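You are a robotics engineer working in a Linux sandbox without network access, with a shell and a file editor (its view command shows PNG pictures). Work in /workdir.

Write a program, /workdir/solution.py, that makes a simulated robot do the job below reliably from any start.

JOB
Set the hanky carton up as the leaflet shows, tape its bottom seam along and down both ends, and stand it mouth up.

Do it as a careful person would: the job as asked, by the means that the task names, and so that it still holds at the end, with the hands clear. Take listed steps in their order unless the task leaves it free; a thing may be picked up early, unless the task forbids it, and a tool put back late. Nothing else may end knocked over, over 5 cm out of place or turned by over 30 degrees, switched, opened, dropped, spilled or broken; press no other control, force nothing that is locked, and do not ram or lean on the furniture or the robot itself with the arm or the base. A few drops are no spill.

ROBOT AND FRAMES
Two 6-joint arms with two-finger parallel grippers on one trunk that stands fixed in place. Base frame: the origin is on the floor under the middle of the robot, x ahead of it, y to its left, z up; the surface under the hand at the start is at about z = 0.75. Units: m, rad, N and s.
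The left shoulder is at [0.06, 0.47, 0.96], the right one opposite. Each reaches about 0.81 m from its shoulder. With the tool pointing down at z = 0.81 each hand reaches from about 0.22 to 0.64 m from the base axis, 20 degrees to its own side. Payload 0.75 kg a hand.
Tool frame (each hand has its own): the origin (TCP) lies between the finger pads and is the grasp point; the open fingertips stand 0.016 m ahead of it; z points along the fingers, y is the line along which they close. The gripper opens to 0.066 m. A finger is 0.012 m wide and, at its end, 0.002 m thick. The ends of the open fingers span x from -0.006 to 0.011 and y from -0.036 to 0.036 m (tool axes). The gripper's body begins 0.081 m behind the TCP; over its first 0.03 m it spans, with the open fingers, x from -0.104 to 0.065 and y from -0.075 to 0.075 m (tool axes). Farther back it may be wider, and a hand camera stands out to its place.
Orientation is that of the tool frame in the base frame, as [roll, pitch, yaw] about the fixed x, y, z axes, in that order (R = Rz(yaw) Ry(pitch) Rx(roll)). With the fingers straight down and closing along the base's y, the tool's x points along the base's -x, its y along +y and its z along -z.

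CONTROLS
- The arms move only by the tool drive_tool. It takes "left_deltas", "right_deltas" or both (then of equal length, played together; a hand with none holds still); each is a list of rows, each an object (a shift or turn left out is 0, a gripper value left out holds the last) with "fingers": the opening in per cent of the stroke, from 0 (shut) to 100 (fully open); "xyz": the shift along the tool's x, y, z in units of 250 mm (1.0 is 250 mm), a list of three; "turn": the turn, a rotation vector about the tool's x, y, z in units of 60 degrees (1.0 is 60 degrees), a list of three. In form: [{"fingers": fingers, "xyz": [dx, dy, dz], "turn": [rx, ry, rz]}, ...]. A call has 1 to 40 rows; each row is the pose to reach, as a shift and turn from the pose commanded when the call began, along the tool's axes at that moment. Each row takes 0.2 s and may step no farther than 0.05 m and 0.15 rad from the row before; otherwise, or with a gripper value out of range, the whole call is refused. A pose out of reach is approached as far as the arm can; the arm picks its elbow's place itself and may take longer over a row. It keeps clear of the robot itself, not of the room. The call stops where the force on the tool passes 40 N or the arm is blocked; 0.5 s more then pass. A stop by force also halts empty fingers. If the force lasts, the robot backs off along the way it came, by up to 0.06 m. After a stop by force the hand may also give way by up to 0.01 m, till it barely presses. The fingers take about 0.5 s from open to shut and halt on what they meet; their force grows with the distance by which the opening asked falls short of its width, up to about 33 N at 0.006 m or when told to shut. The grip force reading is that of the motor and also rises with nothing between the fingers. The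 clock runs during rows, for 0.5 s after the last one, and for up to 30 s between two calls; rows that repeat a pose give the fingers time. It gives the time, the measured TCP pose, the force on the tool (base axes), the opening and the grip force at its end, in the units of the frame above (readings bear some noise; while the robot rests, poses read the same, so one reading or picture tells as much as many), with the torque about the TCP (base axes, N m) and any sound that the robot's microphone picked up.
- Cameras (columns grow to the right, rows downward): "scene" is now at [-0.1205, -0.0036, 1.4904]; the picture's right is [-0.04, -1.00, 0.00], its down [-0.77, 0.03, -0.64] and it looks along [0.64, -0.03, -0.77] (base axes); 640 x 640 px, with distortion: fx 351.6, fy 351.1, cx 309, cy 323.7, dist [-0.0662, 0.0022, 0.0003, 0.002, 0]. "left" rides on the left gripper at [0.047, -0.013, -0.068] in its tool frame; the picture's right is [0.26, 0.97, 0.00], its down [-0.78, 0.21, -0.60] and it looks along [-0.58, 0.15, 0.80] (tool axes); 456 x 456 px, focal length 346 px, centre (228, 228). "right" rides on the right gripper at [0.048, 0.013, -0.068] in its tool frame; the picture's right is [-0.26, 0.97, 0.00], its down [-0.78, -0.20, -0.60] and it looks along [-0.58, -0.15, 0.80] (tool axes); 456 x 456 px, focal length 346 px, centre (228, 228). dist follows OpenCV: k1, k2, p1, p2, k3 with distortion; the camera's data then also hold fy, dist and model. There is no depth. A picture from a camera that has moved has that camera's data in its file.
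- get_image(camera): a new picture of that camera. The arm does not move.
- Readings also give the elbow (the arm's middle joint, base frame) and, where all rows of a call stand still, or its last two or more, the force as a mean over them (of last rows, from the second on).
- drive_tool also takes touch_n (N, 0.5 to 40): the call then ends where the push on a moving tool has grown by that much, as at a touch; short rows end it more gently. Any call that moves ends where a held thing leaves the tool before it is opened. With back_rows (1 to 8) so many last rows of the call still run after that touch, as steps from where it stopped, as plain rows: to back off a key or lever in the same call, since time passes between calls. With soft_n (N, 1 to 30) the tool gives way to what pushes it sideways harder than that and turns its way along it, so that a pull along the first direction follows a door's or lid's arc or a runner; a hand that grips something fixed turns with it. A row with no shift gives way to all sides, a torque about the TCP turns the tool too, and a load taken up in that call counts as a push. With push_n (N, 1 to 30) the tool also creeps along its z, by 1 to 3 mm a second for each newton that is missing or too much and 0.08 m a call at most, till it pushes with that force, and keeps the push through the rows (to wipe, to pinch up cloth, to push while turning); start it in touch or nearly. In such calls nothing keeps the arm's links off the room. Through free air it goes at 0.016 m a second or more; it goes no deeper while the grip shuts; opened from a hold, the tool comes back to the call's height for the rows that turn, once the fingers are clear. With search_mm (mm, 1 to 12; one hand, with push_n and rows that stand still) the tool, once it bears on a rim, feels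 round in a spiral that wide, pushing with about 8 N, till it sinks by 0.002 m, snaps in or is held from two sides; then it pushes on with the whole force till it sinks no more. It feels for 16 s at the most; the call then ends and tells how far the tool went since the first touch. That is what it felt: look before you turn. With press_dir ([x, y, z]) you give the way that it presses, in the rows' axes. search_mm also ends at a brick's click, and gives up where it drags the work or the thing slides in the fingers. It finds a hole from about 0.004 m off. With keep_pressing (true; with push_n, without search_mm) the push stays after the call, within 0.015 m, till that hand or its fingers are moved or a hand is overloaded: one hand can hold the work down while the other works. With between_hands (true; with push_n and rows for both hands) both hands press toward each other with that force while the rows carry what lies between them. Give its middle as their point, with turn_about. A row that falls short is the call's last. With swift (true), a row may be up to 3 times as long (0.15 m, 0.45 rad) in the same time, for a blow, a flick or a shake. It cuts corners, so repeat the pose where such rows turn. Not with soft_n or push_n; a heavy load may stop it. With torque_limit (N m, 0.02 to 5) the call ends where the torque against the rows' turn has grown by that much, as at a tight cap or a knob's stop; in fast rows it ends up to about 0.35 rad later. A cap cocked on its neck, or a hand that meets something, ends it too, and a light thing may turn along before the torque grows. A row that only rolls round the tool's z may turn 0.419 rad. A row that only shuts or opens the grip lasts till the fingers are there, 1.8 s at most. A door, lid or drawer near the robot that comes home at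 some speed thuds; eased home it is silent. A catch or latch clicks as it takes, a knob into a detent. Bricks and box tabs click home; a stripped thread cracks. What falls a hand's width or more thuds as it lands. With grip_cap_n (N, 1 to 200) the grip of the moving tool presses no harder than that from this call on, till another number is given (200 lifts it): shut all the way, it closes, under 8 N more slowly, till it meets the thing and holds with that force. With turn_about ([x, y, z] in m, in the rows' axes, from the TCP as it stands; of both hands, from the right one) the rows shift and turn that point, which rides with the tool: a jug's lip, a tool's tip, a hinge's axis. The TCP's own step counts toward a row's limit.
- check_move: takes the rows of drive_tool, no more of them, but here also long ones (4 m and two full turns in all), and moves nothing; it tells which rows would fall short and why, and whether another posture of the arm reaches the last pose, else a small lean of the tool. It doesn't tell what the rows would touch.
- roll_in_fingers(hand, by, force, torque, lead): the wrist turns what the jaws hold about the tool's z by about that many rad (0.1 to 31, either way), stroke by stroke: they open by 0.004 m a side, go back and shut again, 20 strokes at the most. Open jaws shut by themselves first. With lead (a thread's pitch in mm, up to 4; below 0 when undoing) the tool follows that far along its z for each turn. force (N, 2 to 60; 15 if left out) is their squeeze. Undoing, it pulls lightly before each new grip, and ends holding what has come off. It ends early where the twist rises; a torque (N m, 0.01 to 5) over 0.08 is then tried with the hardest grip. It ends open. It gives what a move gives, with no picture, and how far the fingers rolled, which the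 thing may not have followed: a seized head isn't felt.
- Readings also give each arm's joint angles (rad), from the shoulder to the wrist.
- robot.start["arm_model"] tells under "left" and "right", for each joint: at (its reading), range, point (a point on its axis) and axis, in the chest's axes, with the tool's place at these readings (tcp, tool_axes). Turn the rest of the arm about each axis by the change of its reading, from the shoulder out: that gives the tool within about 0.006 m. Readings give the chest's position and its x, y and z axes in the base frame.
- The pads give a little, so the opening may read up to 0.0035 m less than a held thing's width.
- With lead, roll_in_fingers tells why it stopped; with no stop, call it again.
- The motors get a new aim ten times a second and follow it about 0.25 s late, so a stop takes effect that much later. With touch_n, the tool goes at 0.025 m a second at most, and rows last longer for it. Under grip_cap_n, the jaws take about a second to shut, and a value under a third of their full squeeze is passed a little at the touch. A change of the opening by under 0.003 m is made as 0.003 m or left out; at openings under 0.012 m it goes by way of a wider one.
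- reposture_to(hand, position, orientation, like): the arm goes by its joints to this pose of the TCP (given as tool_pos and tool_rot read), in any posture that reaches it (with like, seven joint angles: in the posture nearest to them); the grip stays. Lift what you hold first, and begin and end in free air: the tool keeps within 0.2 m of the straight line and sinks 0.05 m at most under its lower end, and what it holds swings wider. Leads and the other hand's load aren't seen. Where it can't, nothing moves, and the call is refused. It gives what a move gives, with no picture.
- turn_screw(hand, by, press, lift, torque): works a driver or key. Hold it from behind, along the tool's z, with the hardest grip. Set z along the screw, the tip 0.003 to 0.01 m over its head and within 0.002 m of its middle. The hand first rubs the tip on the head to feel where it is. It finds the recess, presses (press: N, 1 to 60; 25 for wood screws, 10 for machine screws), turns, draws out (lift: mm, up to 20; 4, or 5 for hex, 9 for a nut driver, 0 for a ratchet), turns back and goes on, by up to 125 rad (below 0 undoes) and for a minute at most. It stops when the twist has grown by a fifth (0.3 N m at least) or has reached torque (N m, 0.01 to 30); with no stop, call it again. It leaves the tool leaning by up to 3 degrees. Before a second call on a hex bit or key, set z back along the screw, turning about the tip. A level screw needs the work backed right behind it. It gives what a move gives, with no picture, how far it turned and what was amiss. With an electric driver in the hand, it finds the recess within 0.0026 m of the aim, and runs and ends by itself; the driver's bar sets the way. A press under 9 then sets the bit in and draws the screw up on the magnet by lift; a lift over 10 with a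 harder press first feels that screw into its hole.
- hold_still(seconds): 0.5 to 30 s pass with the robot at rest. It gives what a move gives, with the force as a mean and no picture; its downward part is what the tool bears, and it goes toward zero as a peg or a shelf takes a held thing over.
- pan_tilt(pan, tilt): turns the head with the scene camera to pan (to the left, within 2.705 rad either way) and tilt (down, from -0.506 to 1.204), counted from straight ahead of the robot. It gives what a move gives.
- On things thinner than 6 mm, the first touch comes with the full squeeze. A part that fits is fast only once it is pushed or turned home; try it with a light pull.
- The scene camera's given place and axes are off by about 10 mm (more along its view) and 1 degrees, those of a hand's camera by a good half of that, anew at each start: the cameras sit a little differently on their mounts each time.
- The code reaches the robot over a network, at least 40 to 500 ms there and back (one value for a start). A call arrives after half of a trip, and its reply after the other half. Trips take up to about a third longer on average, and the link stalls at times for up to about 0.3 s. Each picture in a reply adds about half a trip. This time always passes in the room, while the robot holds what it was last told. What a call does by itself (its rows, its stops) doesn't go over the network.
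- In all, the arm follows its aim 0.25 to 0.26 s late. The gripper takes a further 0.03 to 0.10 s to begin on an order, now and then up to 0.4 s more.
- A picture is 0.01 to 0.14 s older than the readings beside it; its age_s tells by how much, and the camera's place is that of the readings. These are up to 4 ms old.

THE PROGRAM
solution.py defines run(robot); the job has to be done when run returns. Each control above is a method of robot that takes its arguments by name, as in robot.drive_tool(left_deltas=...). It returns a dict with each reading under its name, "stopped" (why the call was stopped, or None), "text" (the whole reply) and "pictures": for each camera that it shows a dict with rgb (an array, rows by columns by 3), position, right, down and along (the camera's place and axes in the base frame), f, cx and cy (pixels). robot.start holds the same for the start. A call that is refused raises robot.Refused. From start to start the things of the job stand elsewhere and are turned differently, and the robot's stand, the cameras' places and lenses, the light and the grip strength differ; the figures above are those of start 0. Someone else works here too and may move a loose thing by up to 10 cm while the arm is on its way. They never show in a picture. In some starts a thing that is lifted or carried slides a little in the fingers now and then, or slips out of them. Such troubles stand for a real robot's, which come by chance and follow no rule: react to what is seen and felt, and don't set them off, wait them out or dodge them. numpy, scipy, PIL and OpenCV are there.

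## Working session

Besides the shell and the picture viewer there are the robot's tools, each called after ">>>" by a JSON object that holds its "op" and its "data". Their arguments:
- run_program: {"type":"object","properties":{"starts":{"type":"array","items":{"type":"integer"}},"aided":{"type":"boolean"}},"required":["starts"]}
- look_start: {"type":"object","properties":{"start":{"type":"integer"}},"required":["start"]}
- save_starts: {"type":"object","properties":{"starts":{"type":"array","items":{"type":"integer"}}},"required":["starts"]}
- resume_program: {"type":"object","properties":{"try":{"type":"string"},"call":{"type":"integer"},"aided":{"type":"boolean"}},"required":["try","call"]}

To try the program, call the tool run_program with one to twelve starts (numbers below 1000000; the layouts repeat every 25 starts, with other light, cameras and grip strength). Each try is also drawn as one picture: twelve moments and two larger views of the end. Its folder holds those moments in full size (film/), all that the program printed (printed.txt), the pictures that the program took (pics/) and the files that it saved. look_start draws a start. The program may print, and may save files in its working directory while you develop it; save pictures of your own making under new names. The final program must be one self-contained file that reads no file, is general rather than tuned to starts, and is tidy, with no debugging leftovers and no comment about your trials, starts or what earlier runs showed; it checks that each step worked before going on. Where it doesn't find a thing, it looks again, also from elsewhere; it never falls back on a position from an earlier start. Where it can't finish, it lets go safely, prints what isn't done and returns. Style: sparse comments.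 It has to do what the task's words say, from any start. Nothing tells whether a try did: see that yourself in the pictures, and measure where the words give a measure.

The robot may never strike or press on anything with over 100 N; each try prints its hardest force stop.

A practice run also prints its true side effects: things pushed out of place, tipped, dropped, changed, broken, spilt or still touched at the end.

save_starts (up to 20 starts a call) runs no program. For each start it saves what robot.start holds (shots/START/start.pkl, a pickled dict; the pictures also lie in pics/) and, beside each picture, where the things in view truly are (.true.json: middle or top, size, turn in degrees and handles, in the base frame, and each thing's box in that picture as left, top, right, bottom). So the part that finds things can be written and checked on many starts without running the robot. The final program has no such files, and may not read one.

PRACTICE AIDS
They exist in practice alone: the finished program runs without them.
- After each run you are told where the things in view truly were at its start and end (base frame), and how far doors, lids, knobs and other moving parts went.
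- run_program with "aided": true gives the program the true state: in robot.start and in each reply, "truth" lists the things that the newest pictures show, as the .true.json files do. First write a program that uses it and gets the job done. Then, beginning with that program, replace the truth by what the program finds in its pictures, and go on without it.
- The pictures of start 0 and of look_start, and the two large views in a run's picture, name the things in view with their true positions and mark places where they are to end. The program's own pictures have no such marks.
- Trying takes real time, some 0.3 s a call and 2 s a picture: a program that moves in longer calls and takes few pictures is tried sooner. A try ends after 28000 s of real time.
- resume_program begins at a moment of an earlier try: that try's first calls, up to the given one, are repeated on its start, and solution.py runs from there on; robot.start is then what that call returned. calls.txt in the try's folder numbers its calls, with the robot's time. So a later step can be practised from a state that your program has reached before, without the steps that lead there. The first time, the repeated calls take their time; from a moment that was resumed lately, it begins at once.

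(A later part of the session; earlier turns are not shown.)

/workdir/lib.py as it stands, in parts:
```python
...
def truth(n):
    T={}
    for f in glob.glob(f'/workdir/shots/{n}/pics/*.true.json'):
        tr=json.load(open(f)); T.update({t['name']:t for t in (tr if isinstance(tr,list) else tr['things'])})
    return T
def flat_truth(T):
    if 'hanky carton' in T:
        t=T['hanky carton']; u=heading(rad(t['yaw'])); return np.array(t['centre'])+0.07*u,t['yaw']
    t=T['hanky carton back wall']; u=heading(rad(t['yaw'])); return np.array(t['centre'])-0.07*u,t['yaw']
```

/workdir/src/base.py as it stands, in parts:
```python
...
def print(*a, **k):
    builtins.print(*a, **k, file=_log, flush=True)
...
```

```bash
cd /workdir && cat f/10_rig.py f/50_open.py
```

```text
# ---------------------------------------------------------------- the robot

SURVEY = {'left': [[0.4, 0.3, 1.4, 0.6, 1.4, 0.3], [0.8, -0.1, 2.2, 1.0, 0.5, 0.1], [0.8, -0.4, 2.3, -0.9, 0.4, 0.6],
                   [0.9, 0.1, 1.4, -1.0, 1.6, -0.2], [1.2, -0.1, 2.0, -1.1, 1.2, -0.9], [1.0, 0.0, 1.6, -0.9, 0.9, -1.9],
                   [0.5, -0.8, 2.3, -0.5, 0.4, -2.4], [0.2, 0.0, 1.4, 0.9, 1.7, -0.4]],
          'right': [[1.1, -0.4, 2.2, -0.4, 0.6, 1.4], [0.9, -0.05, 2.1, -0.3, 0.6, 1.0], [1.0, 0.0, 1.8, -1.1, 0.9, -1.9],
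                    [0.2, -0.9, 2.4, 0.0, 0.4, -1.6], [0.3, 0.4, 1.3, 0.6, 1.6, -0.6], [0.7, -0.1, 2.3, 2.1, 0.7, -0.8],
                    [0.5, 0.4, 2.0, 2.3, 1.4, -0.4], [0.1, 0.2, 2.5, 2.1, 1.2, 0.4]]}
PARKED = np.array([0.15, -0.05, 1.45, 0.3, 1.5, 0.0])
EMPTY = (0, np.zeros(3), TIP * Z)


def displaced(hand, pose, q, offsets):
    p0, R0, _ = fk(hand, q)
    p1, R1, _ = fk(hand, q + offsets)
    return pose[0] + p1 - p0, R1 @ R0.T @ pose[1]


def joint_step(hand, q, shift, spin):
    J = fk(hand, q)[2] * np.c_[[1, 1, 1, 0.2, 0.2, 0.2]]
    return J.T @ np.linalg.solve(J @ J.T + 3e-4 * np.eye(6), np.r_[shift, 0.2 * spin])


def camera_at(hand, eye, target):
    """The tool pose that puts a hand's camera at eye, looking at target, with the fingers above it."""
    s = SIDE[hand]
    lens = frame([-0.58, -0.15 * s, 0.8], X)
    R = frame(np.subtract(target, eye), -Z + 0.3 * unit(SHOULDER[hand] - eye)) @ lens.T
    return eye - R @ [0.047, 0.013 * s, -0.068], R


def reachable(poses, margin=0.012):
    return all(left > margin and any(map(allowed, qs)) for qs, left in (postures(h, *pose) for h, pose in poses.items()))


def thinned(hand, path):
    """Tool poses along a fine joint path, one for each row."""
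    poses, out, last = [fk(hand, q)[:2] for q in path], [], 0
    for k in range(1, len(path) - 1):
        a, b = poses[last], poses[k + 1]
        if norm(b[0] - a[0]) > 0.04 or norm(rvec(b[1] @ a[1].T)) > 0.13 or np.abs(path[k + 1] - path[last]).max() > 0.18:
            out.append(poses[k])
            last = k
    return out + poses[-1:]


class Rig:
    """Both arms, moved and read in true base coordinates."""

    def __init__(self, robot):
        self.robot, self.reply = robot, robot.start
        self.error = {'left': np.zeros(12), 'right': np.zeros(12), 'scene': np.zeros(6)}
        self.sent = {h: self.told(h) for h in HANDS}
        self.aim, self.trim, self.push, self.drag = {}, {}, {}, {}
        self.load = {h: EMPTY for h in HANDS}
        self.heard = []
        self.relax(*HANDS)

    def told(self, hand):
        return np.array(self.reply[hand + '_tool_pos']), Rotation.from_euler('xyz', self.reply[hand + '_tool_rot']).as_matrix()

    def told_joints(self, hand):
        return np.delete(self.reply[hand + '_joint angles'], 2)

    def joints(self, hand):
        return self.told_joints(hand) + self.error[hand][6:]

    def pose(self, hand):
        return displaced(hand, self.told(hand), self.told_joints(hand), self.error[hand][6:])

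    def force(self, hand):
        return np.array(self.reply[hand + '_force'])

    def width(self, hand):
        return self.reply[hand + '_width']

    def look(self, camera):
        data = self.robot.get_image(camera=camera)['pictures'][camera]
        return View(data, camera, self.told_joints(camera) if camera in HANDS else None).correct(self.error[camera])

    def wait(self, seconds):
        self.reply = self.robot.hold_still(seconds=seconds)

    def drive(self, paths, grip=None, push=None, **options):
        """Plays a list of poses for each hand while its push changes to the given force."""
        n, told = max(map(len, paths.values())), {}
        for h, path in paths.items():
            forces = np.linspace(self.push[h], (push or {}).get(h, np.zeros(3)), n + 1)[1:]
            last, told[h], self.push[h] = ik(h, *self.aim[h], self.joints(h)), [self.sent[h]], forces[-1]
            for pose, force in zip(path + path[-1:] * (n - len(path)), forces):
                q = ik(h, *pose, last)
                self.drag[h] = np.clip(self.drag[h] + wrap(q - last) / 0.006, -1, 1)
                self.trim[h] = self.trim[h] * np.exp(-norm(fk(h, last)[0] - pose[0]) / 0.05)
                weight, middle, nose = self.load[h]
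                wrench = np.r_[force + weight * Z, np.cross(pose[1] @ nose, force) + np.cross(pose[1] @ middle, weight * Z)]
                lead = self.trim[h] + SAG + FRICTION * self.drag[h] + wrench @ fk(h, q)[2] / STIFFNESS
                told[h].append(displaced(h, pose, q, lead - self.error[h][6:]))
                last = q
        rows = {h: [] for h in paths}
        for k in range(n):
            parts = max(len(between(*told[h][k:k + 2], 0.048, 0.145)) for h in paths)
            for h in paths:
                rows[h] += between(*told[h][k:k + 2], n=parts)
        for k in range(0, len(next(iter(rows.values()))), 40):
            self.send({h: r[k:k + 40] for h, r in rows.items()}, grip, options)
        self.aim.update({h: path[-1] for h, path in paths.items()})

    def send(self, rows, grip, options):
        deltas = {}
        for h, poses in rows.items():
            p0, R0 = self.sent[h]
            width = grip.get(h) if isinstance(grip, dict) else grip
            fingers = {} if width is None else {'fingers': float(np.clip(100 * width / OPEN, 0, 100))}
            deltas[h + '_deltas'] = [{'xyz': ((p - p0) @ R0 / 0.25).tolist(), 'turn': (rvec(R0.T @ R) / rad(60)).tolist(), **fingers}
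                                     for p, R in poses]
        self.reply = self.robot.drive_tool(**deltas, **options)
        text = self.reply['text']
        self.heard += re.findall(r'\w+', ' '.join(re.findall('heard: (.*)', text)))
        self.sent.update({h: poses[-1] for h, poses in rows.items()})
        if self.reply['stopped'] or 'out of reach' in text:
            self.sent.update({h: self.told(h) for h in rows})
            self.relax(*rows)
            raise Trouble(self.reply['stopped'] or 'a pose is out of reach')

    def move(self, ways, grip=None, step=0.04, passes=0, **options):
        """Straight moves through the given poses, the hands in step; the soft joints' lag is trimmed out, except along a push."""
        ways = {h: [self.aim[h]] + (w if isinstance(w, list) else [w]) for h, w in ways.items()}
        paths = {h: [] for h in ways}
        for k in range(max(map(len, ways.values())) - 1):
            legs = {h: (w[min(k, len(w) - 1)], w[min(k + 1, len(w) - 1)]) for h, w in ways.items()}
            n = max(len(between(*leg, step)) for leg in legs.values())
            for h, leg in legs.items():
                paths[h] += between(*leg, n=n)
        for _ in range(passes + 1):
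            self.drive(paths, grip, **options)
            worst = 0
            for h in ways:
                (p, R), force = self.pose(h), self.push[h]
                lag = self.aim[h][0] - p
                lag -= force * (lag @ force) / (force @ force + 1e-6)
                change = joint_step(h, self.joints(h), lag, rvec(self.aim[h][1] @ R.T))
                self.drag[h] = np.clip(self.drag[h] + change / 0.01, -1, 1)
                self.trim[h], worst = np.clip(self.trim[h] + 0.7 * change, -0.05, 0.05), max(worst, norm(lag))
            if worst < 0.002:
                break
            paths = {h: [self.aim[h]] for h in ways}

    def by(self, hand, shift):
        return self.aim[hand][0] + shift, self.aim[hand][1]

    def relax(self, *hands):
        for h in hands:
            self.aim[h], self.push[h] = self.pose(h), np.zeros(3)
            self.trim[h], self.drag[h] = np.zeros((2, 6))

    def grip(self, hand, width, **options):
        self.reply = self.robot.drive_tool(**{hand + '_deltas': [{'fingers': 100 * width / OPEN}]}, **options)
        return self.width(hand)

    def posture(self, hand, pose, bend=None):
        """The joints for a pose that are nearest to the present ones; bend picks the wrist's side."""
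        now = self.joints(hand)
        return min(postures(hand, *pose)[0], key=lambda q: np.abs(q - now)[3:] @ [2.5, 1, 0.7] + 20 * (not allowed(q))
                   + 10 * (bend is not None and bend * q[4] < 0))

    def swing(self, goals, grip=None, via=None):
        """Free moves to postures or poses: the wrist goes by its joints, the tool along a line through the via points."""
        paths, ends = {}, {}
        for h, goal in goals.items():
            start = ik(h, *self.aim[h], self.joints(h))
            ends[h] = self.posture(h, goal) if isinstance(goal, tuple) else np.array(goal, float)
            line = np.array([self.aim[h][0], *(via or {}).get(h, []), fk(h, ends[h])[0]])
            gone = np.r_[0, np.cumsum(norm(np.diff(line, axis=0), axis=1) + 1e-6)]
            q, fine = start, [start]
            for t in np.linspace(0, 1, 161)[1:-1]:
                q = np.r_[q[:3], (start + t * (ends[h] - start))[3:]]
                for _ in range(2):
                    p, _, J = fk(h, q)
                    J = J[:3, :3]
                    q[:3] += J.T @ np.linalg.solve(J @ J.T + 1e-4 * np.eye(3), [np.interp(t * gone[-1], gone, c) for c in line.T] - p)
                fine.append(q)
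            paths[h], self.trim[h] = thinned(h, fine + [ends[h]]), np.zeros(6)
        self.drive(paths, grip)
        for h, q in ends.items():
            if np.abs(self.joints(h) - q).max() > 0.6 or norm(self.pose(h)[0] - paths[h][-1][0]) > 0.04:
                self.reposture(h, q)

    def reposture(self, hand, q):
        told = q - self.error[hand][6:]
        p, R, _ = fk(hand, told)
        self.reply = self.robot.reposture_to(hand=hand, position=p.tolist(), like=np.insert(told, 2, 0).tolist(),
                                             orientation=Rotation.from_matrix(R).as_euler('xyz').tolist())
        self.sent[hand], self.aim[hand], self.trim[hand] = (p, R), fk(hand, q)[:2], np.zeros(6)

    def park(self, *hands):
        self.swing({h: PARKED for h in hands}, via={h: [np.r_[self.aim[h][0][:2], max(1.06, self.aim[h][0][2])]] for h in hands})

    def calibrate(self):
        self.reply = self.robot.pan_tilt(pan=-0.1, tilt=0.9)
        views = []
        for left, right in zip(*SURVEY.values()):
            self.swing({'left': left, 'right': right}, OPEN)
            views += [self.look(h) for h in HANDS]
        self.park(*HANDS)
        views.append(self.look('scene'))
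        self.error, agree, doubt = fit_errors(views)
        self.relax(*HANDS)
        return views


# ---------------------------------------------------------------- the flat carton

FINGER_EDGE = (-0.0045, 0, 0.012)


def fence(point, outward, tilt):
    """Both open fingertips side by side against an edge that faces outward."""
    return tool(point, frame(-Z - outward * np.tan(rad(tilt)), outward), FINGER_EDGE)


def at_edges(centre, axis, span, heights, tilts=(14, 14)):
    return {h: fence(centre + SIDE[h] * axis * span / 2 + Z * z, SIDE[h] * axis, t) for h, z, t in zip(HANDS, heights, tilts)}


def squeeze(rig, ways, force, down=0, **options):
    """Moves both hands while they press toward each other; gives the distance between them."""
    ways = ways if isinstance(ways, list) else [ways]
    line = unit(np.subtract(*[ways[-1][h][0] + ways[-1][h][1] @ FINGER_EDGE for h in HANDS]))
    rig.move({h: [w[h] for w in ways] for h in HANDS}, push={h: SIDE[h] * force * line - down * Z for h in HANDS}, **options)
    return norm(np.subtract(*[p + R @ FINGER_EDGE for p, R in map(rig.pose, HANDS)]))


def catch_edges(rig, centre, axis, span):
    rig.move(at_edges(centre, axis, span + 0.036, (0.02, 0.02)), passes=1)
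    rig.move(at_edges(centre, axis, span + 0.032, (0.011, 0.011)), step=0.005)
    found = squeeze(rig, at_edges(centre, axis, span, (0.008, 0.008)), 2, 1, step=0.006)
    return found


def turn_flat(rig, old, new, span):
    catch_edges(rig, *old, span)
    for centre, axis in [old] + stands(old, new, int(2 + abs(wrap(azimuth(new[1]) - azimuth(old[1]))) / 0.25)):
        squeeze(rig, at_edges(centre, axis, span, (0.006, 0.006)), 5, step=0.012)
    squeeze(rig, at_edges(*new, span, (0.006, 0.006)), 0)
    rig.move(at_edges(*new, span + 0.025, (0.012, 0.012)))
    rig.move(at_edges(*new, span + 0.025, (0.08, 0.08)))


def shove_flat(rig, hand, edge, outward, distance):
    poses = [fence(edge + d * outward + z * Z, outward, 14) for d, z in ((0.018, 0.02), (0.016, 0.008), (-distance, 0.005), (0.01 - distance, 0.08))]
    rig.move({hand: poses[0]}, passes=1)
    rig.move({hand: poses[1:3]}, step=0.008)
    rig.move({hand: poses[3]})


def open_tube(rig, old, new):
    """Squeezes the two folds together until the tube is bent past square, so that it springs back to square."""
    centre, u = new
    span = LONG + SHORT

    def tube(angle, slope, tilts):
        across = np.sqrt(LONG ** 2 + SHORT ** 2 + 2 * LONG * SHORT * np.cos(rad(angle)))
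        rise = np.arcsin(SHORT * np.sin(rad(angle)) / across) - rad(slope)
        left = 0.015 + LONG * np.sin(rad(slope))
        return at_edges(centre, u, across * np.cos(rise), (left, left + across * np.sin(rise)), tilts)

    catch_edges(rig, *old, span)
    for force in (7, 11):
        squeeze(rig, at_edges(*old, span, (0.008, 0.008)), force)
    flat = squeeze(rig, at_edges(*old, span, (0.075, 0.08), (14, 12)), 13, step=0.012)
    for stand in stands(old, new, int(1 + abs(wrap(azimuth(u) - azimuth(old[1]))) / 0.2 + norm(centre - old[0]) / 0.1)):
        squeeze(rig, at_edges(*stand, span, (0.075, 0.08), (14, 12)), 13, step=0.015)
    for tilts, force in (((22, 12), 16), ((27, 12), 17), ((30, 12), 19), ((30, 16), 21), ((30, 19), 21), ((30, 22), 21)):
        if squeeze(rig, at_edges(*new, span, (0.075, 0.08), tilts), force) < flat - 0.003:
            break
    for step in ((45, 17, (28, 16)), (60, 21, (28, 19)), (75, 26, (30, 21)), (95, 33, (36, 21)), (115, 39, (43, 21)), (130, 41, (48, 21)), (141, 43, (52, 21))):
        squeeze(rig, tube(*step), 14, step=0.008)
    for angle, slope, tilts, force in ((126, 32, (50, 28), 7), (113, 20, (50, 36), 4), (101, 8, (48, 42), 2)):
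        squeeze(rig, tube(angle, slope, tilts), force, step=0.01)
    rig.move({h: rig.by(h, SIDE[h] * 0.05 * u + 0.02 * Z) for h in HANDS}, step=0.015)
```

```bash
cd /workdir && cat f/55_fold.py f/60_tape.py f/70_flip.py
```

```text
# ---------------------------------------------------------------- standing it up and folding

def stand_up(rig, centre, u, place, along):
    """Pinches the lying tube's upper bottom flap and stands the tube on its top flaps."""
    v = np.cross(Z, u)
    R = frame(v * np.cos(rad(38)) - u * np.sin(rad(38)), u)
    reach = -(HIGH / 2 + FLAP - 0.022) * v + 0.03 * u + (SHORT / 2 + 0.0015) * Z
    p = centre + reach
    before = (p - 0.06 * R[:, 2], R)
    rig.swing({'right': rig.posture('right', before, -1)}, 0.05, {'right': [before[0] + 0.06 * u - 0.02 * v + 0.1 * Z]})
    rig.move({'right': (p, R)}, step=0.02, passes=1)
    rig.grip('right', 0)
    rig.move({'right': (p + 0.05 * Z, R)})
    turn = np.array([along, -Z, np.cross(Z, along)]).T @ np.array([u, v, Z])
    end = place + (HIGH / 2 + FLAP + 0.004) * Z + turn @ reach
    high = (end + 0.04 * Z, turn @ R)
    rig.swing({'right': rig.posture('right', high, 1)}, via={'right': [p + 0.13 * Z, (p + end) / 2 + 0.11 * Z]})
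    rig.move({'right': (end + 0.015 * Z, turn @ R)})
    rig.move({'right': (end, turn @ R)}, step=0.008)


def fold_short(rig, hand, place, u):
    """Bends a short flap in well past square, starting next to the wall that the other hand holds."""
    out, v = SIDE[hand] * u, np.cross(Z, u)
    hinge = place + out * (LONG / 2 + 0.003) + Z * (FLAP + HIGH - 0.003)

    def pose(angle, lean, yaw, r, aside):
        a, e, y = rad([angle, lean, yaw])
        tip = hinge + r * (Z * np.cos(a) - out * np.sin(a)) + aside * v
        return tool(tip, frame((v * np.sin(y) - out * np.cos(y)) * np.cos(e) - Z * np.sin(e), -Z), (0.004, 0, TIP))

    start = pose(-35, 30, 22, 0.062, 0.05)
    rig.swing({hand: start}, 0, {hand: [start[0] + 0.02 * out + 0.08 * Z]})
    rig.move({hand: pose(-12, 30, 22, 0.055, 0.054)}, passes=1)
    for k in ((12, 30, 22, 0.055, 0.055), (30, 32, 22, 0.054, 0.054), (50, 36, 22, 0.052, 0.05), (80, 44, 20, 0.048, 0.035),
              (110, 54, 10, 0.042, 0.02), (135, 65, 0, 0.034, 0.008), (155, 73, 0, 0.03, 0.005), (163, 76, 0, 0.03, 0.005)):
        rig.move({hand: pose(*k)}, step=0.01)
    rig.wait(1)
    rig.move({hand: [pose(90, 58, 0, 0.045, 0.015), pose(25, 50, 0, 0.1, 0.015)]}, step=0.025)


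def hold_back(rig, hand, place, u):
    v = np.cross(Z, u)
    R = frame(-Z * np.cos(rad(38)) - SIDE[hand] * u * np.sin(rad(38)), SIDE[hand] * u)
    p = place + SIDE[hand] * 0.04 * u + (SHORT / 2 + 0.0015) * v + (2 * FLAP + HIGH - 0.022) * Z
    rig.move({hand: (p + 0.05 * Z + SIDE[hand] * 0.02 * u, R)}, 0.05)
    rig.move({hand: (p, R)}, step=0.02, passes=1)
    rig.grip(hand, 0)


def let_go(rig, hand, u):
    rig.grip(hand, 0.03)
    rig.relax(hand)
    rig.move({hand: [rig.by(hand, 0.05 * Z + SIDE[hand] * 0.04 * u), rig.by(hand, 0.07 * Z + SIDE[hand] * 0.12 * u)]})


def carry(rig, hand, old, new):
    """Slides the pinched carton from one stand to another; a stand is its middle and its long axis."""
    p, R = rig.aim[hand]
    turn = rot(Z * wrap(np.arctan2(new[1][1], new[1][0]) - np.arctan2(old[1][1], old[1][0])))
    end = (new[0] + turn @ (p - old[0]), turn @ R)
    rig.move({hand: [(p + 0.008 * Z, R), (end[0] + 0.008 * Z, end[1]), end]}, step=0.015, passes=1)


def fold_long(rig, place, u):
    v = np.cross(Z, u)
    ahead = {'left': unit(u - 0.4 * v), 'right': unit(v - u)}

    def poses(angle, r, back=0):
        a, out = rad(angle), {}
        for h in HANDS:
            side = -SIDE[h] * v
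            tip = place + side * (SHORT / 2 + 0.005) + Z * (FLAP + HIGH + 0.002) + r * (Z * np.cos(a) - side * np.sin(a))
            out[h] = tool(tip - back * ahead[h], frame(ahead[h] * np.cos(rad(50)) - Z * np.sin(rad(50)), -Z))
        return out

    rig.swing(poses(-18, 0.11, 0.03), 0)
    rig.move(poses(-25, 0.055), passes=1)
    for angle in (0, 20, 40, 60, 78, 92):
        rig.move(poses(angle, 0.05), step=0.01)
    rig.wait(1)
    rig.move({h: [poses(45, 0.05)[h], poses(15, 0.09, 0.04)[h]] for h in HANDS}, step=0.02)


# ---------------------------------------------------------------- taping

ROLLER, ROLLER_R = np.array([0.1055, -0.06, 0]), 0.012
HANDLE = np.array([-0.078, -0.026, -0.006])
LID = TABLE + FLAP + HIGH + 0.003


def in_gun(tilt):
    return frame([np.sin(rad(tilt)), 0, -np.cos(rad(tilt))], X)


def gun_axes(lean, travel):
    """The gun upright on its roller, its handle leaning ahead by so many degrees."""
    return frame(np.cross(Z, travel), -travel * np.sin(rad(lean)) - Z * np.cos(rad(lean)))


def handle_pose(origin, G, tilt):
    """The hand on the lying gun, turned a little if the wrist would come to the end of its roll."""
    p = origin + G @ HANDLE
    out = p - SHOULDER['right']
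    skew = wrap(np.arctan2(G[1, 0], G[0, 0]) - np.arctan2(out[1], out[0]))
    return p, rot(Z * np.copysign(max(rad(9) - abs(skew), 0), skew)) @ G @ in_gun(tilt)


def take_gun(rig, origin, G):
    p, R = handle_pose(origin, G, 27)
    high = (p + 0.16 * Z, R)
    rig.swing({'right': rig.posture('right', high, 1)}, OPEN, {'right': [np.r_[high[0][:2], 1.03]]})
    rig.move({'right': (p + 0.04 * Z, R)})
    rig.move({'right': (p, R)}, step=0.02, passes=1)
    rig.grip('right', 0)
    held = in_gun(30).T
    rig.load['right'] = (3.0, held @ -HANDLE, held @ (ROLLER - HANDLE))
    rig.move({'right': high}, step=0.02)


def gun_at(roller, lean, travel):
    G = gun_axes(lean, travel)
    return roller + G @ (HANDLE - ROLLER), G @ in_gun(30)


def hold_lid(rig, place, u):
    R = frame(u * np.cos(rad(42)) - Z * np.sin(rad(42)), -Z)
    tip = np.r_[(place - 0.08 * u)[:2], LID]
    rig.move({'left': tool(tip + 0.07 * Z, R)}, OPEN, passes=1)
    rig.move({'left': tool(tip + 0.005 * Z, R)}, step=0.012)
    rig.move({'left': tool(tip + 0.005 * Z, R)}, push={'left': -6 * Z})


def on_seam(place, u, along, down, lean, off=0):
    """The gun with its roller at a place of the seam or, with down, of an end wall."""
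    edge = np.r_[place[:2], LID] - u * np.clip(along, -LONG / 2 - 0.003, LONG / 2 + 0.003) - max(down, 0) * Z
    normal = Z if abs(along) < LONG / 2 else -np.sign(along) * u if down >= 0 else unit(Z - np.sign(along) * u)
    return gun_at(edge + (ROLLER_R + off) * normal, lean, -u), normal


def roll(rig, place, u, along, down, lean, force, off=0, **options):
    pose, normal = on_seam(place, u, along, down, lean, off)
    return rig.move({'right': pose}, push={'right': -force * normal}, **{'step': 0.01, **options})


# ---------------------------------------------------------------- turning it over

def turn_over(rig, place, u, goal):
    """Straddles two opposite upright edges with the open fingers and rolls the carton about that diagonal."""
    diagonal = (LONG + 0.006) * u - (SHORT + 0.006) * np.cross(Z, u)
    axis, grasp = unit(diagonal), FLAP + 0.042
    reach = norm(diagonal) / 2 - 0.031

    def hands(middle, height, spin, gap=0):
        tilt, poses = rad(27) * np.cos(spin), {}
        for h in HANDS:
            R = rot(axis * spin) @ frame(-SIDE[h] * axis * np.cos(tilt) - Z * np.sin(tilt), -Z)
            poses[h] = tool(middle + height * Z + SIDE[h] * (reach + gap) * axis, R)
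        return poses

    def bring(middle, height, spin, force=6, **options):
        return rig.move(hands(middle, height, spin), push={h: -SIDE[h] * force * axis for h in HANDS}, **options)

    before = hands(place, grasp, 0, 0.06)
    rig.swing({h: rig.posture(h, before[h], -1) for h in HANDS}, OPEN, {h: [before[h][0] + 0.14 * Z] for h in HANDS})
    rig.move(hands(place, grasp, 0, 0.012), step=0.015, passes=1)
    for force in (3, 6):
        bring(place, grasp, 0, force, step=0.004)
    bring(place, grasp + 0.02, 0, step=0.005)
    bring(goal, 0.17, 0, step=0.012)
    for spin in rad([30, 60, 90, 120, 150, 180]):
        bring(goal, 0.17, spin)
    low = LID - TABLE - grasp
    bring(goal, low + 0.015, np.pi, step=0.015)
    bring(goal, low - 0.004, np.pi, step=0.004)
    bring(goal, low - 0.004, np.pi, 0)
    rig.move(hands(goal, low + 0.005, np.pi, 0.07), step=0.015)
    rig.move(hands(goal, 0.22, np.pi, 0.09))
```

```bash
cd /workdir && cat f/dev.py build.py dry.py lib.py show.py L; ls m
```

```text
import pickle, builtins, sys
np.set_printoptions(precision=3, suppress=True, linewidth=200)
_log = open('log.txt', 'w'); TRUTH = {}; SNAP = {}; VIEWS = []; RIG = [None]; QUIET = [False]; NOTE = {}
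def log(*a): builtins.print(*a, file=_log, flush=True)
def mm(v): return '[' + ' '.join(f'{x*1000:.0f}' for x in v) + ']'
class Spy:
    def __init__(s, robot, n): s.r = robot; s.n = n; s.start = robot.start; s.Refused = robot.Refused; s.note(robot.start)
    def note(s, r):
        for t in r.get('truth', None) or []: TRUTH[t['name']] = t
    def __getattr__(s, name):
        def call(**k):
            g = RIG[0]
            if g: NOTE['_q'] = {h: g.told_joints(h) for h in HANDS}; SNAP[s.n] = pickle.dumps((g.error, g.sent, g.aim, g.trim, NOTE, TRUTH, g.push, g.drag, g.load))
            s.n += 1; r = getattr(s.r, name)(**k); s.note(r)
            extra = [l for l in r['text'].split('\n') if not l.startswith(('time_s', 'left_', 'right_', 'chest', 'head')) and 'joints allow' not in l and 'stops so far' not in l]
            if 'out of reach' in r['text'] and not NOTE.get('far'): log('  !!', s.n, extra); raise SystemError('reach')
            if name != 'get_image' and (extra or r['stopped']): log('  !!', s.n, name, ' | '.join(e[:60 if 'touch_n' in k else 260] for e in extra))
            return r
        return call
def angles():
    d = {n.replace('hanky carton ', '').replace('bottom', 'B').replace('top', 'T').replace(' flap', '').replace(' ', ''): t['now'] for n, t in TRUTH.items() if 'hanky' in n and 'now' in t}
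    t = TRUTH.get('hanky carton')
    if not t: return ''
    return f"W={d.get('leftwall',0):.0f} " + ' '.join(f'{k[0]+k[-1]}={d[k]:.0f}' for k in sorted(d, key=lambda k: k[-1] + k[0]) if abs(d[k]) > 2 and 'wall' not in k) + f" {mm(t['centre'])} {t['yaw']:.0f}/{t['tilt']}"
def state(g, hands, tag):
    if not QUIET[0]: log(g.robot.n, f"{g.reply['time_s']:.0f}s", tag, *[f"{h[0]}{mm(g.pose(h)[0])} e{mm(g.pose(h)[0]-g.aim[h][0])} F{mm(g.force(h)/1000)}" + (f' w{g.width(h)*1000:.0f}' if tag != 'm' else '') for h in hands], angles())
def _wrap(name, hands, tag):
    f = getattr(Rig, name)
    def w(g, *a, **k):
        r = f(g, *a, **k); state(g, hands(a), tag); return r
    setattr(Rig, name, w)
_wrap('move', lambda a: a[0], 'm'); _wrap('swing', lambda a: a[0], 'sw'); _wrap('grip', lambda a: a[:1], 'g'); _wrap('wait', lambda a: [], 'wait')
REC = []
_send = Rig.send
def send(g, rows, grip, options):
    r = _send(g, rows, grip, options); REC.append((g.robot.n, {k: v for k, v in g.reply.items() if k not in ('pictures', 'truth', 'text')}, dict(g.sent), list(rows))); return r
Rig.send = send
_look = Rig.look
def look(g, cam):
    v = _look(g, cam); VIEWS.append((g.robot.n, dict(v.__dict__), dict(TRUTH), {h: (g.pose(h), g.width(h)) for h in HANDS})); return v
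Rig.look = look
_init = Rig.__init__
def init(g, robot):
    _init(g, Spy(robot, RESUME[0] if RESUME else 0)); RIG[0] = g
    if RESUME:
        g.error, g.sent, g.aim, tr, n, t, *pu = pickle.loads(RESUME[1]); g.trim = tr if pu else g.trim; g.push = pu[0] if pu else g.push; g.drag = pu[1] if len(pu) > 1 else g.drag; g.load = pu[2] if len(pu) > 2 else g.load; NOTE.update(n); TRUTH.update({**t, **TRUTH})
Rig.__init__ = init
def true_box():
    t = TRUTH['hanky carton']; u = heading(rad(t['yaw']))
    return (np.array(t['centre']) + TRUTH['hanky carton back wall']['centre']) / 2, u, np.cross(Z, u)
def true_gun():
    t = TRUTH['blue tape gun']; G = rot(Z * rad(t['yaw']))
    return np.array(t['centre']) + G @ [0.035, 0.0095, 0], G
def standing():
    t = TRUTH['hanky carton back wall']; u = heading(rad(TRUTH['hanky carton']['yaw'])); c = np.array(t['centre']) - 0.0715 * np.cross(Z, u); c[2] = TABLE; return c, u
def gunlog(g):
    p,R=g.pose('right'); G=R@in_gun(30).T; O=p-G@HANDLE; t=TRUTH['blue tape gun']
    log('   gun: centre off',mm((np.array(t['centre'])-(O+G@[-0.035,-0.0095,0]))@G),'handle off',mm((np.array(t['handles'][0])-(O+G@[-0.1287,-0.0258,0]))@G),t['tilt'],[n for n in TRUTH if 'tape' in n or 'strip' in n][2:])
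def run(robot):
    try: main(robot)
    except (SystemError, Trouble) as e: log('ENDED', repr(e))
    finally:
        g = RIG[0]; NOTE['_q'] = {h: g.told_joints(h) for h in HANDS}; SNAP[g.robot.n] = pickle.dumps((g.error, g.sent, g.aim, g.trim, NOTE, TRUTH, g.push, g.drag, g.load))
        pickle.dump(SNAP, open('snap.pkl', 'wb')); pickle.dump(VIEWS, open('views.pkl', 'wb')); pickle.dump(REC, open('rec.pkl', 'wb'))
DRY = '/tmp/dry' in __import__('os').getcwd()
import sys,glob,pickle,py_compile
# build.py main.py [try call]
src=''.join(open(f).read() for f in sorted(glob.glob('f/[0-8]*.py')))
res=None
if len(sys.argv)>2:
    res=(int(sys.argv[3]),pickle.load(open(glob.glob(f'runs/{sys.argv[2]}*')[0]+'/snap.pkl','rb'))[int(sys.argv[3])])
open('solution.py','w').write(src+f'\nRESUME={res!r}\n'+open('f/dev.py').read()+'\n'+open(sys.argv[1]).read()); py_compile.compile('solution.py',doraise=True)
# dry run of solution.py from the snapshot it embeds
from mock import *
src=open('/workdir/solution.py').read(); G={}
exec([l for l in src.split('\n') if l.startswith('RESUME=')][0],G)
if G['RESUME'] is None: dry(from_start(int(sys.argv[1]) if len(sys.argv)>1 else 6))
else:
    err,sent,aim,tr,note,T,*pu=pickle.loads(G['RESUME'][1])
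    L={}; exec(open('/workdir/f/00_head.py').read(),L)
    q={h:(note['_q'][h] if '_q' in note else L['ik'](h,*sent[h],np.array([0.15,-0.05,1.45,0.3,1.5,0.0]))) for h in sent}
    dry(Mock(q,list(T.values())))
import glob,pickle,sys
exec(''.join(open(f).read() for f in sorted(glob.glob('/workdir/f/[0-8]*.py'))))
np.set_printoptions(precision=3,suppress=True,linewidth=200)
def views(run):
    d=sorted(glob.glob('runs/*'))[-1] if run=='last' else glob.glob(f'runs/{run}*')[0]
    out=[]
    for n,vd,T,H in pickle.load(open(d+'/views.pkl','rb')):
        v=View.__new__(View); v.__dict__.update(vd); v.n,v.T,v.H=n,T,H; out.append(v)
    return out
def crop(v,P,r,S=500,lines=(),gain=None):
    x,y=v.project(np.array(P)); k=S/(2*r)
    M=np.array([[k,0,S/2-k*x],[0,k,S/2-k*y]])
    im=cv2.warpAffine(v.rgb,M,(S,S),flags=cv2.INTER_CUBIC)
    g=gain or 235/np.percentile(v.rgb,99)
    im=(255*np.clip(im*g/255,0,1)**0.7).astype(np.uint8)
    for L in lines:
        uv=v.project(np.array(L))*k+M[:,2]
        cv2.polylines(im,[np.round(uv*16).astype(np.int32)],False,(255,0,0),1,cv2.LINE_AA,4)
    cv2.putText(im,str(v.n),(3,14),0,0.5,(255,255,0),1)
    return im
def save(ims,cols,f='v/a.png'):
    h=max(i.shape[0] for i in ims); w=max(i.shape[1] for i in ims)
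    ims=[np.pad(i,((0,h-i.shape[0]),(0,w-i.shape[1]),(0,0))) for i in ims]
    while len(ims)%cols: ims.append(np.zeros_like(ims[0]))
    cv2.imwrite(f,np.vstack([np.hstack(ims[i:i+cols]) for i in range(0,len(ims),cols)])[...,::-1])
import json
def shot(n):
    st=pickle.load(open(f'shots/{n}/start.pkl','rb')); tr=json.load(open(glob.glob(f'shots/{n}/pics/*scene*.true.json')[0]))
    v=View(st['pictures']['scene'],'scene'); v.n=n; v.T={t['name']:t for t in (tr if isinstance(tr,list) else tr['things'])}; return v
def top(v,z=0.75,x=(0.15,0.85),y=(-0.6,0.5),px=0.003):
    xs,ys=np.arange(x[1],x[0],-px),np.arange(y[1],y[0],-px); P=np.stack(np.broadcast_arrays(xs[:,None],ys[None],z),-1)
    im=cv2.remap(v.rgb,v.project(P).astype(np.float32),None,cv2.INTER_LINEAR)
    return (255*np.clip(im*(235/np.percentile(v.rgb,99))/255,0,1)**0.7).astype(np.uint8)
def upright(v,P,r,S):
    d=v.project(np.array(P)+0.01*Z)-v.project(np.array(P)); im=crop(v,P,r*1.45,int(S*1.45)); n=im.shape[0]
    M=cv2.getRotationMatrix2D((n/2,n/2),np.degrees(np.arctan2(d[0],-d[1])),1); M[:,2]-=(n-S)/2
    im=cv2.warpAffine(im,M,(S,S)); cv2.putText(im,str(v.n),(3,14),0,0.5,(255,255,0),1); return im
def truth(n):
    T={}
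    for f in glob.glob(f'/workdir/shots/{n}/pics/*.true.json'):
        tr=json.load(open(f)); T.update({t['name']:t for t in (tr if isinstance(tr,list) else tr['things'])})
    return T
def flat_truth(T):
    if 'hanky carton' in T:
        t=T['hanky carton']; u=heading(rad(t['yaw'])); return np.array(t['centre'])+0.07*u,t['yaw']
    t=T['hanky carton back wall']; u=heading(rad(t['yaw'])); return np.array(t['centre'])-0.07*u,t['yaw']
import sys,glob
from mont import *
# usage: show.py run pattern cols size [first last]
run=sorted(glob.glob('runs/*'))[-1] if sys.argv[1]=='last' else glob.glob(f'runs/{sys.argv[1]}*')[0]
fs=[f for f in sorted(glob.glob(f'{run}/pics/*.png')) if not f.split('/')[-1].startswith('000') and (sys.argv[2]=='all' or any(k in f.split('/')[-1] for k in sys.argv[2].split(',')))]
cols=int(sys.argv[3]); S=int(sys.argv[4])
if len(sys.argv)>5: fs=fs[int(sys.argv[5]):(int(sys.argv[6]) if len(sys.argv)>6 else None)]
import json
ims=[]
for f in fs:
    im=bright(Image.open(f))
    if 'scene' in f:
        import vis, numpy as np
        c=vis.load(f); x,y=vis.proj(c,np.array([0.42,0,0.9])); r=int(c['f']*0.42); im=im.crop((int(x)-r,int(y)-r,int(x)+r,int(y)+r))
    else: im=im.rotate(180)
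    ims.append(im.resize((S,S),Image.LANCZOS))
montage(ims,cols,'v/a.png',[f.split('/')[-1][:-4] for f in fs]); print(run,len(fs))
#!/bin/bash
d=$(ls -d /workdir/runs/* | tail -${1:-1} | head -1); echo $d; cat $d/log.txt; grep -A12 Traceback $d/printed.txt
a.py
a_old.py
b.py
c.py
```

```bash
cd /workdir && for f in m/*.py; do echo "#### $f"; cat $f; done; cat mock.py; ls runs | tail -30
```

```text
#### m/a.py
def main(robot):
    g=Rig(robot); c,u=standing(); v=np.cross(Z,u)
    g.load['right']=(0,0*Z,0*Z); mv=g.move
    def m(*a,**k):
        QUIET[0]=True; r=mv(*a,**k); g.look('scene'); QUIET[0]=False; state(g,HANDS,'m')
        t=TRUTH['hanky carton']; C=(np.array(t['centre'])+TRUTH['hanky carton back wall']['centre'])/2
        tips=[p+R[:,2]*TIP for p,R in map(g.pose,HANDS)]; uu=unit(tips[1]-tips[0])
        log('    span %.0f'%(norm(tips[1]-tips[0])*1000),'box-mid',mm(np.array([uu,np.cross(Z,uu),Z])@(C-np.mean(tips,0))),'yaw',np.degrees(np.arctan2(uu[1],uu[0])).round())
        if not DRY and (g.reply["stopped"] or abs((C-np.mean(tips,0))@np.cross(Z,uu))>0.04): raise Trouble("x")
        return r
    g.move=m
    turn_over(g,c,u,np.array([0.43,0.0,TABLE]))
    g.park(*HANDS); g.look('scene')
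#### m/a_old.py
def main(robot):
    g=Rig(robot); c,u=standing(); v=np.cross(Z,u)
    roll(g,c,u,1,0.055,36,0,0.03)
    g.move({'left':g.by('left',0.04*Z+0.03*Y)}); g.park('left')
    O=np.array([0.466,-0.352,0.779]); G=rot(Z*rad(8)); O=O+G@[0.035,0.0095,0]
    p,R=handle_pose(O,G,30)
    g.move({'right':[g.by('right',0.07*Z-0.04*Y),g.by('right',0.11*Z-0.2*Y)]},step=0.005)
    g.swing({'right':[0.5,0.2,1.2,-1.2,1.1,0.6]}); g.look('scene')
    W=np.r_[(c-0.105*u)[:2],0.89]
    g.swing({'left':camera_at('left',W-0.17*u+0.05*v+0.06*Z,W)},OPEN); g.look('left'); g.park('left')
    QUIET[0]=True
    for q1,q2 in ((0.35,1.2),(0.5,1.0),(0.6,0.85),(0.7,0.7),(0.8,0.6)):
        for n in (8,4,2):
            q=np.array([0.5,q1,q2,-1.2,1.1,0.6]); P=fk('right',q)[:2]
            g.move({'right':P},step=0.006); a=g.joints('right')[1]; t=g.reply['time_s']
            ok=g.drive({'right':[fk('right',q-np.eye(6)[1]*0.12*(k+1)/n)[:2] for k in range(n)]})
            b=g.joints('right')[1]; t=g.reply['time_s']-t; g.wait(1)
            log(q1,q2,f"ext {norm((P[0]-SHOULDER['right'])[:2]):.3f} wrist {norm((P[0]-0.2*P[1][:,2]-SHOULDER['right'])[:2]):.3f} n {n} ok {ok} t {t:.1f} moved {a-b:.3f} {a-g.joints('right')[1]:.3f}")
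    QUIET[0]=False
    g.move({'right':fk('right',[0.5,0.2,1.2,-1.2,1.1,0.6])[:2]},step=0.005)
    g.swing({'right':g.posture('right',(p+0.16*Z,R),1)})
    g.move({'right':(p+0.03*Z,R)},passes=1,step=0.02); g.move({'right':(p+0.002*Z,R)},step=0.008); g.load['right']=(0,Z,Z); g.grip('right',OPEN); g.move({'right':(p+0.16*Z,R)},step=0.02)
    W=np.r_[(c+0.105*u)[:2],0.89]
    g.swing({'right':camera_at('right',W+0.17*u-0.05*v+0.06*Z,W)},OPEN); g.look('right')
    g.look('scene')
#### m/b.py
PL,AL=np.array([0.40,0,TABLE]),heading(rad(-92))
def standing():
    if TRUTH['hanky carton']['tilt']<10: return PL,AL
    t=TRUTH['hanky carton back wall']; u=heading(rad(TRUTH['hanky carton']['yaw'])); c=np.array(t['centre'])-0.0715*np.cross(Z,u); c[2]=TABLE; return c,u
def main(robot):
    g=Rig(robot); g.look('scene')
    c,u=standing()
    fold_short(g,'left',c,u); let_go(g,'right',u); c,u=standing()
    hold_back(g,'left',c,u)
    fold_short(g,'right',c,u); let_go(g,'left',u); g.look('scene')
    fold_long(g,*standing()); g.look('scene'); g.wait(2)
#### m/c.py
def main(robot):
    g=Rig(robot); g.look('scene'); QUIET[0]=True
    def rel(tag):
        g.look('scene'); p,R=g.pose('right'); t=TRUTH['blue tape gun']; C,H=np.array(t['centre']),np.array(t['handles'][0])
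        d=(C-H)@R; tilt=np.degrees(np.arctan2(d[2],d[0])); gx=unit([d[0],0,d[2]]); gz=np.cross(gx,Y)*-1; e=(p-H)@R
        log(tag,f'tilt {tilt:.1f} tcp in gun x {e@gx*1000-128.7:.0f} z {-e@np.cross(gx,Y)*1000:.0f} w{g.width("right")*1000:.1f} gf{g.reply["right_gripper_force"]}',mm(C),t['yaw'],t['tilt'])
    first=True
    for tilt,x,z in ((25,-0.08,-0.004),(25,-0.072,0.0),(33,-0.075,0.0),(33,-0.075,-0.008)):
        O,G=true_gun(); HANDLE[:]=[x,-0.026,z]; p,R=handle_pose(O,G,tilt); log('---',tilt,x,z)
        if first:
            high=(p+0.16*Z,R); g.swing({'right':g.posture('right',high,1)},OPEN); first=False
            L=np.array([0.45,-0.05,0.86]); g.swing({'left':(L,frame([0,-1,-0.55],-Z))},OPEN)
        g.move({'right':(p+0.04*Z,R)}); g.move({'right':(p,R)},step=0.02,passes=1); g.grip('right',0); rel('grip')
        held=in_gun(30).T; g.load['right']=(3.0,held@-HANDLE,held@(ROLLER-HANDLE))
        g.move({'right':(p+0.025*Z,R)},step=0.008); rel('25')
        g.move({'right':(p+0.06*Z,R)},step=0.02); rel('60'); g.look('left')
        g.wait(4); rel('wait')
        g.move({'right':[(p+0.06*Z+0.04*Y,R),(p+0.1*Z,R),(p+0.06*Z,R)]}); rel('shake')
        g.move({'right':(p+0.003*Z,R)},step=0.012); g.load['right']=(0,Z,Z); g.grip('right',OPEN); g.move({'right':(p+0.05*Z,R)}); g.look('scene')
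import numpy as np, sys, pickle, json, os, glob
from scipy.spatial.transform import Rotation as Rot
K={'np':np}; exec(open('/workdir/src/kin.py').read(),K); fk,ik,LIM=K['fk'],K['ik'],K['LIMITS']
PICS=pickle.load(open('/workdir/shots/6/start.pkl','rb'))['pictures']
class Refused(Exception): pass
class Mock:
    Refused=Refused
    def __init__(s,q,truth=None,script=None):
        s.q={h:np.array(v,float) for h,v in q.items()}; s.w={h:0.066 for h in q}; s.t=0; s.truth=truth or []; s.n=0
        s.cmd={h:fk(h,s.q[h])[:2] for h in q}; s.start=s.reply(); s.script=script; s.trace=[]
    def reply(s):
        r={'time_s':s.t,'stopped':None,'text':'','truth':s.truth,'pictures':PICS}
        for h in s.q:
            p,R=s.cmd[h]; r[h+'_tool_pos']=list(p); r[h+'_tool_rot']=list(Rot.from_matrix(R).as_euler('xyz')); r[h+'_force']=[0,0,0]; r[h+'_wrist_torque']=[0,0,0]
            r[h+'_width']=s.w[h]; r[h+'_joint angles']=list(np.insert(s.q[h],2,0)); r[h+'_gripper_force']=0
        return r
    def drive_tool(s,left_deltas=None,right_deltas=None,**kw):
        s.n+=1
        for h,rows in (('left',left_deltas),('right',right_deltas)):
            if not rows: continue
            p0,R0=s.cmd[h]; bad=[]; last=(p0,R0); worst=1
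            for i,row in enumerate(rows):
                p=p0+R0@np.array(row.get('xyz',[0,0,0]))*0.25; R=R0@Rot.from_rotvec(np.array(row.get('turn',[0,0,0]))*np.pi/3).as_matrix()
                if np.linalg.norm(p-last[0])>0.05 or Rot.from_matrix(R@last[1].T).magnitude()>0.15: bad.append(f'{i}:step')
                last=(p,R)
                q,m=ik(h,p,R,s.q[h])
                for j in (3,5): q[j]+=2*np.pi*np.round((s.q[h][j]-q[j])/(2*np.pi))
                if m<0.003: bad.append(f'{i}:reach{m*1000:.0f}')
                for j in range(6):
                    if not LIM[j,0]<q[j]<LIM[j,1]: bad.append(f'{i}:q{j}={q[j]:.2f}')
                if np.abs(q-s.q[h]).max()>0.6: bad.append(f'{i}:jump{np.abs(q-s.q[h]).max():.1f}')
                s.q[h]=q; worst=min(worst,m); s.trace.append((h,q.copy()))
                if 'fingers' in row: s.w[h]=row['fingers']*0.00066
            s.cmd[h]=last
            if bad or os.environ.get('V'): print(f'call {s.n} {h} p={last[0].round(3)} q={s.q[h].round(2)} margin={worst*1000:.0f}',bad[:2],bad[-1:] if len(bad)>2 else '')
        s.t+=0.5+0.2*len(left_deltas or right_deltas)
        if s.script: s.script(s)
        return s.reply()
    def get_image(s,camera): return s.reply()
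    def hold_still(s,seconds): return s.reply()
    def reposture_to(s,hand,position,orientation,like):
        print('REPOSTURE',s.n,hand); s.q[hand]=np.delete(like,2); s.cmd[hand]=fk(hand,s.q[hand])[:2]; return s.reply()
    def pan_tilt(s,**k): return s.reply()
def last_q(run):
    rec=pickle.load(open(glob.glob(f'/workdir/runs/{run}*')[0]+'/rec.pkl','rb')); q={}
    for r in rec: q[r[0]]=np.delete(r[6],2)
    return q
def dry(m,patch=None):
    os.makedirs('/tmp/dry',exist_ok=True); os.chdir('/tmp/dry'); G={}; exec(open('/workdir/solution.py').read(),G); G['fit_errors']=lambda v:(G['RIG'][0].error,0,0); G.update(patch(G) if patch else {}); G['run'](m); return G

def from_start(n):
    st=pickle.load(open(f'/workdir/shots/{n}/start.pkl','rb')); tr=json.load(open(glob.glob(f'/workdir/shots/{n}/pics/*scene*.true.json')[0]))
    return Mock({h:np.delete(st[h+'_joint angles'],2) for h in ('left','right')},tr if isinstance(tr,list) else tr['things'])
018_start3
018_start6
019_start6
020_start6
021_start6
022_start6
023_start6
024_start6
025_start6
026_start6
027_start6
028_start6
029_start6
030_start6
031_start6
032_start6
033_start6
034_start6
035_start6
036_start6
037_start6
038_start6
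039_start6
040_start6
041_start6
042_start6
043_start6
044_start6
045_start6
046_start6
```

```bash
cd /workdir && python3 -c "
from lib import *
for n in range(25):
    T=truth(n); c,y=flat_truth(T); g=T['blue tape gun']
    oth={k:t for k,t in T.items() if 'hanky' not in k and k!='blue tape gun'}
    print(n,c[:2],round(y),'gun',np.array(g['centre'][:2]),round(g['yaw']),{k:np.round(t.get('centre',t.get('top',[0,0]))[:2],2).tolist() for k,t in oth.items()})
" | cut -c1-260; cat f_old1/50_open.py | head -60
```

```text
0 [ 0.497 -0.016] -83 gun [ 0.463 -0.285] 10 {'marker pen': [0.6, 0.42]}
1 [ 0.419 -0.212] -69 gun [ 0.459 -0.516] -22 {'marker pen': [0.56, 0.22], 'carton leaflet': [0.73, -0.08], 'new tape roll': [0.56, 0.32]}


# ---------------------------------------------------------------- opening the tube

LONG, SHORT, HIGH, FLAP = 0.21, 0.14, 0.11, 0.07


def tool(tip, R, point=(0, 0, TIP)):
    return tip - R @ point, R


def diagonal(angle):
    return np.sqrt(LONG ** 2 + SHORT ** 2 + 2 * LONG * SHORT * np.cos(angle))


def squeeze_open(rig, centre, u):
    """Squeezes the two folds together until the tube is bent past square, so that it springs back to square."""
    edge = (-0.0045, 0, 0.012)

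    def hands(span, height, tilts):
        return {h: tool(centre + SIDE[h] * u * span / 2 + Z * z, frame(-Z - SIDE[h] * u * np.tan(rad(t)), SIDE[h] * u), edge)
                for h, z, t in zip(HANDS, height, tilts)}

    def squeeze(ways, force, down=0, **options):
        line = unit(np.subtract(*[ways[h][0] + ways[h][1] @ edge for h in HANDS]))
        rig.move(ways, push={h: SIDE[h] * force * line - down * Z for h in HANDS}, **options)
        span = norm(np.subtract(*[p + R @ edge for p, R in map(rig.pose, HANDS)]))
        return span

    def tube(angle, slope, tilts):
        span = diagonal(rad(angle))
        rise = np.arcsin(SHORT * np.sin(rad(angle)) / span) - rad(slope)
        left = 0.015 + LONG * np.sin(rad(slope))
        return hands(span * np.cos(rise), (left, left + span * np.sin(rise)), tilts)

    rig.swing(hands(0.39, (0.05, 0.05), (14, 14)), OPEN)
    rig.move(hands(0.39, (0.02, 0.02), (14, 14)), passes=1)
    rig.move(hands(0.385, (0.011, 0.011), (14, 14)), step=0.005)
    squeeze(hands(0.35, (0.008, 0.008), (14, 14)), 2, 1, step=0.006)
    squeeze(hands(0.35, (0.008, 0.008), (14, 14)), 11)
    flat = squeeze(hands(0.35, (0.075, 0.08), (14, 12)), 14, step=0.012)
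    for tilts, force in (((22, 12), 16), ((27, 12), 17), ((30, 12), 19), ((30, 16), 21), ((30, 19), 21), ((30, 22), 21)):
        if squeeze(hands(0.35, (0.075, 0.08), tilts), force) < flat - 0.003:
            break
    for angle, slope, tilts in ((45, 17, (28, 16)), (60, 21, (28, 19)), (75, 26, (30, 21)), (95, 33, (36, 21)), (115, 39, (43, 21)), (135, 42, (50, 21))):
        squeeze(tube(angle, slope, tilts), 14, step=0.008)
    for angle, slope, tilts, force in ((122, 32, (50, 28), 7), (110, 20, (50, 36), 4), (98, 8, (48, 42), 2)):
        squeeze(tube(angle, slope, tilts), force, step=0.01)
    rig.move({h: rig.by(h, SIDE[h] * 0.05 * u + 0.02 * Z) for h in HANDS}, step=0.015)Traceback (most recent call last):
  File "<string>", line 4, in <module>
    T=truth(n); c,y=flat_truth(T); g=T['blue tape gun']
                    ~~~~~~~~~~^^^
  File "/workdir/lib.py", line 46, in flat_truth
    t=T['hanky carton back wall']; u=heading(rad(t['yaw'])); return np.array(t['centre'])-0.07*u,t['yaw']
                                                 ~^^^^^^^
KeyError: 'yaw'
```

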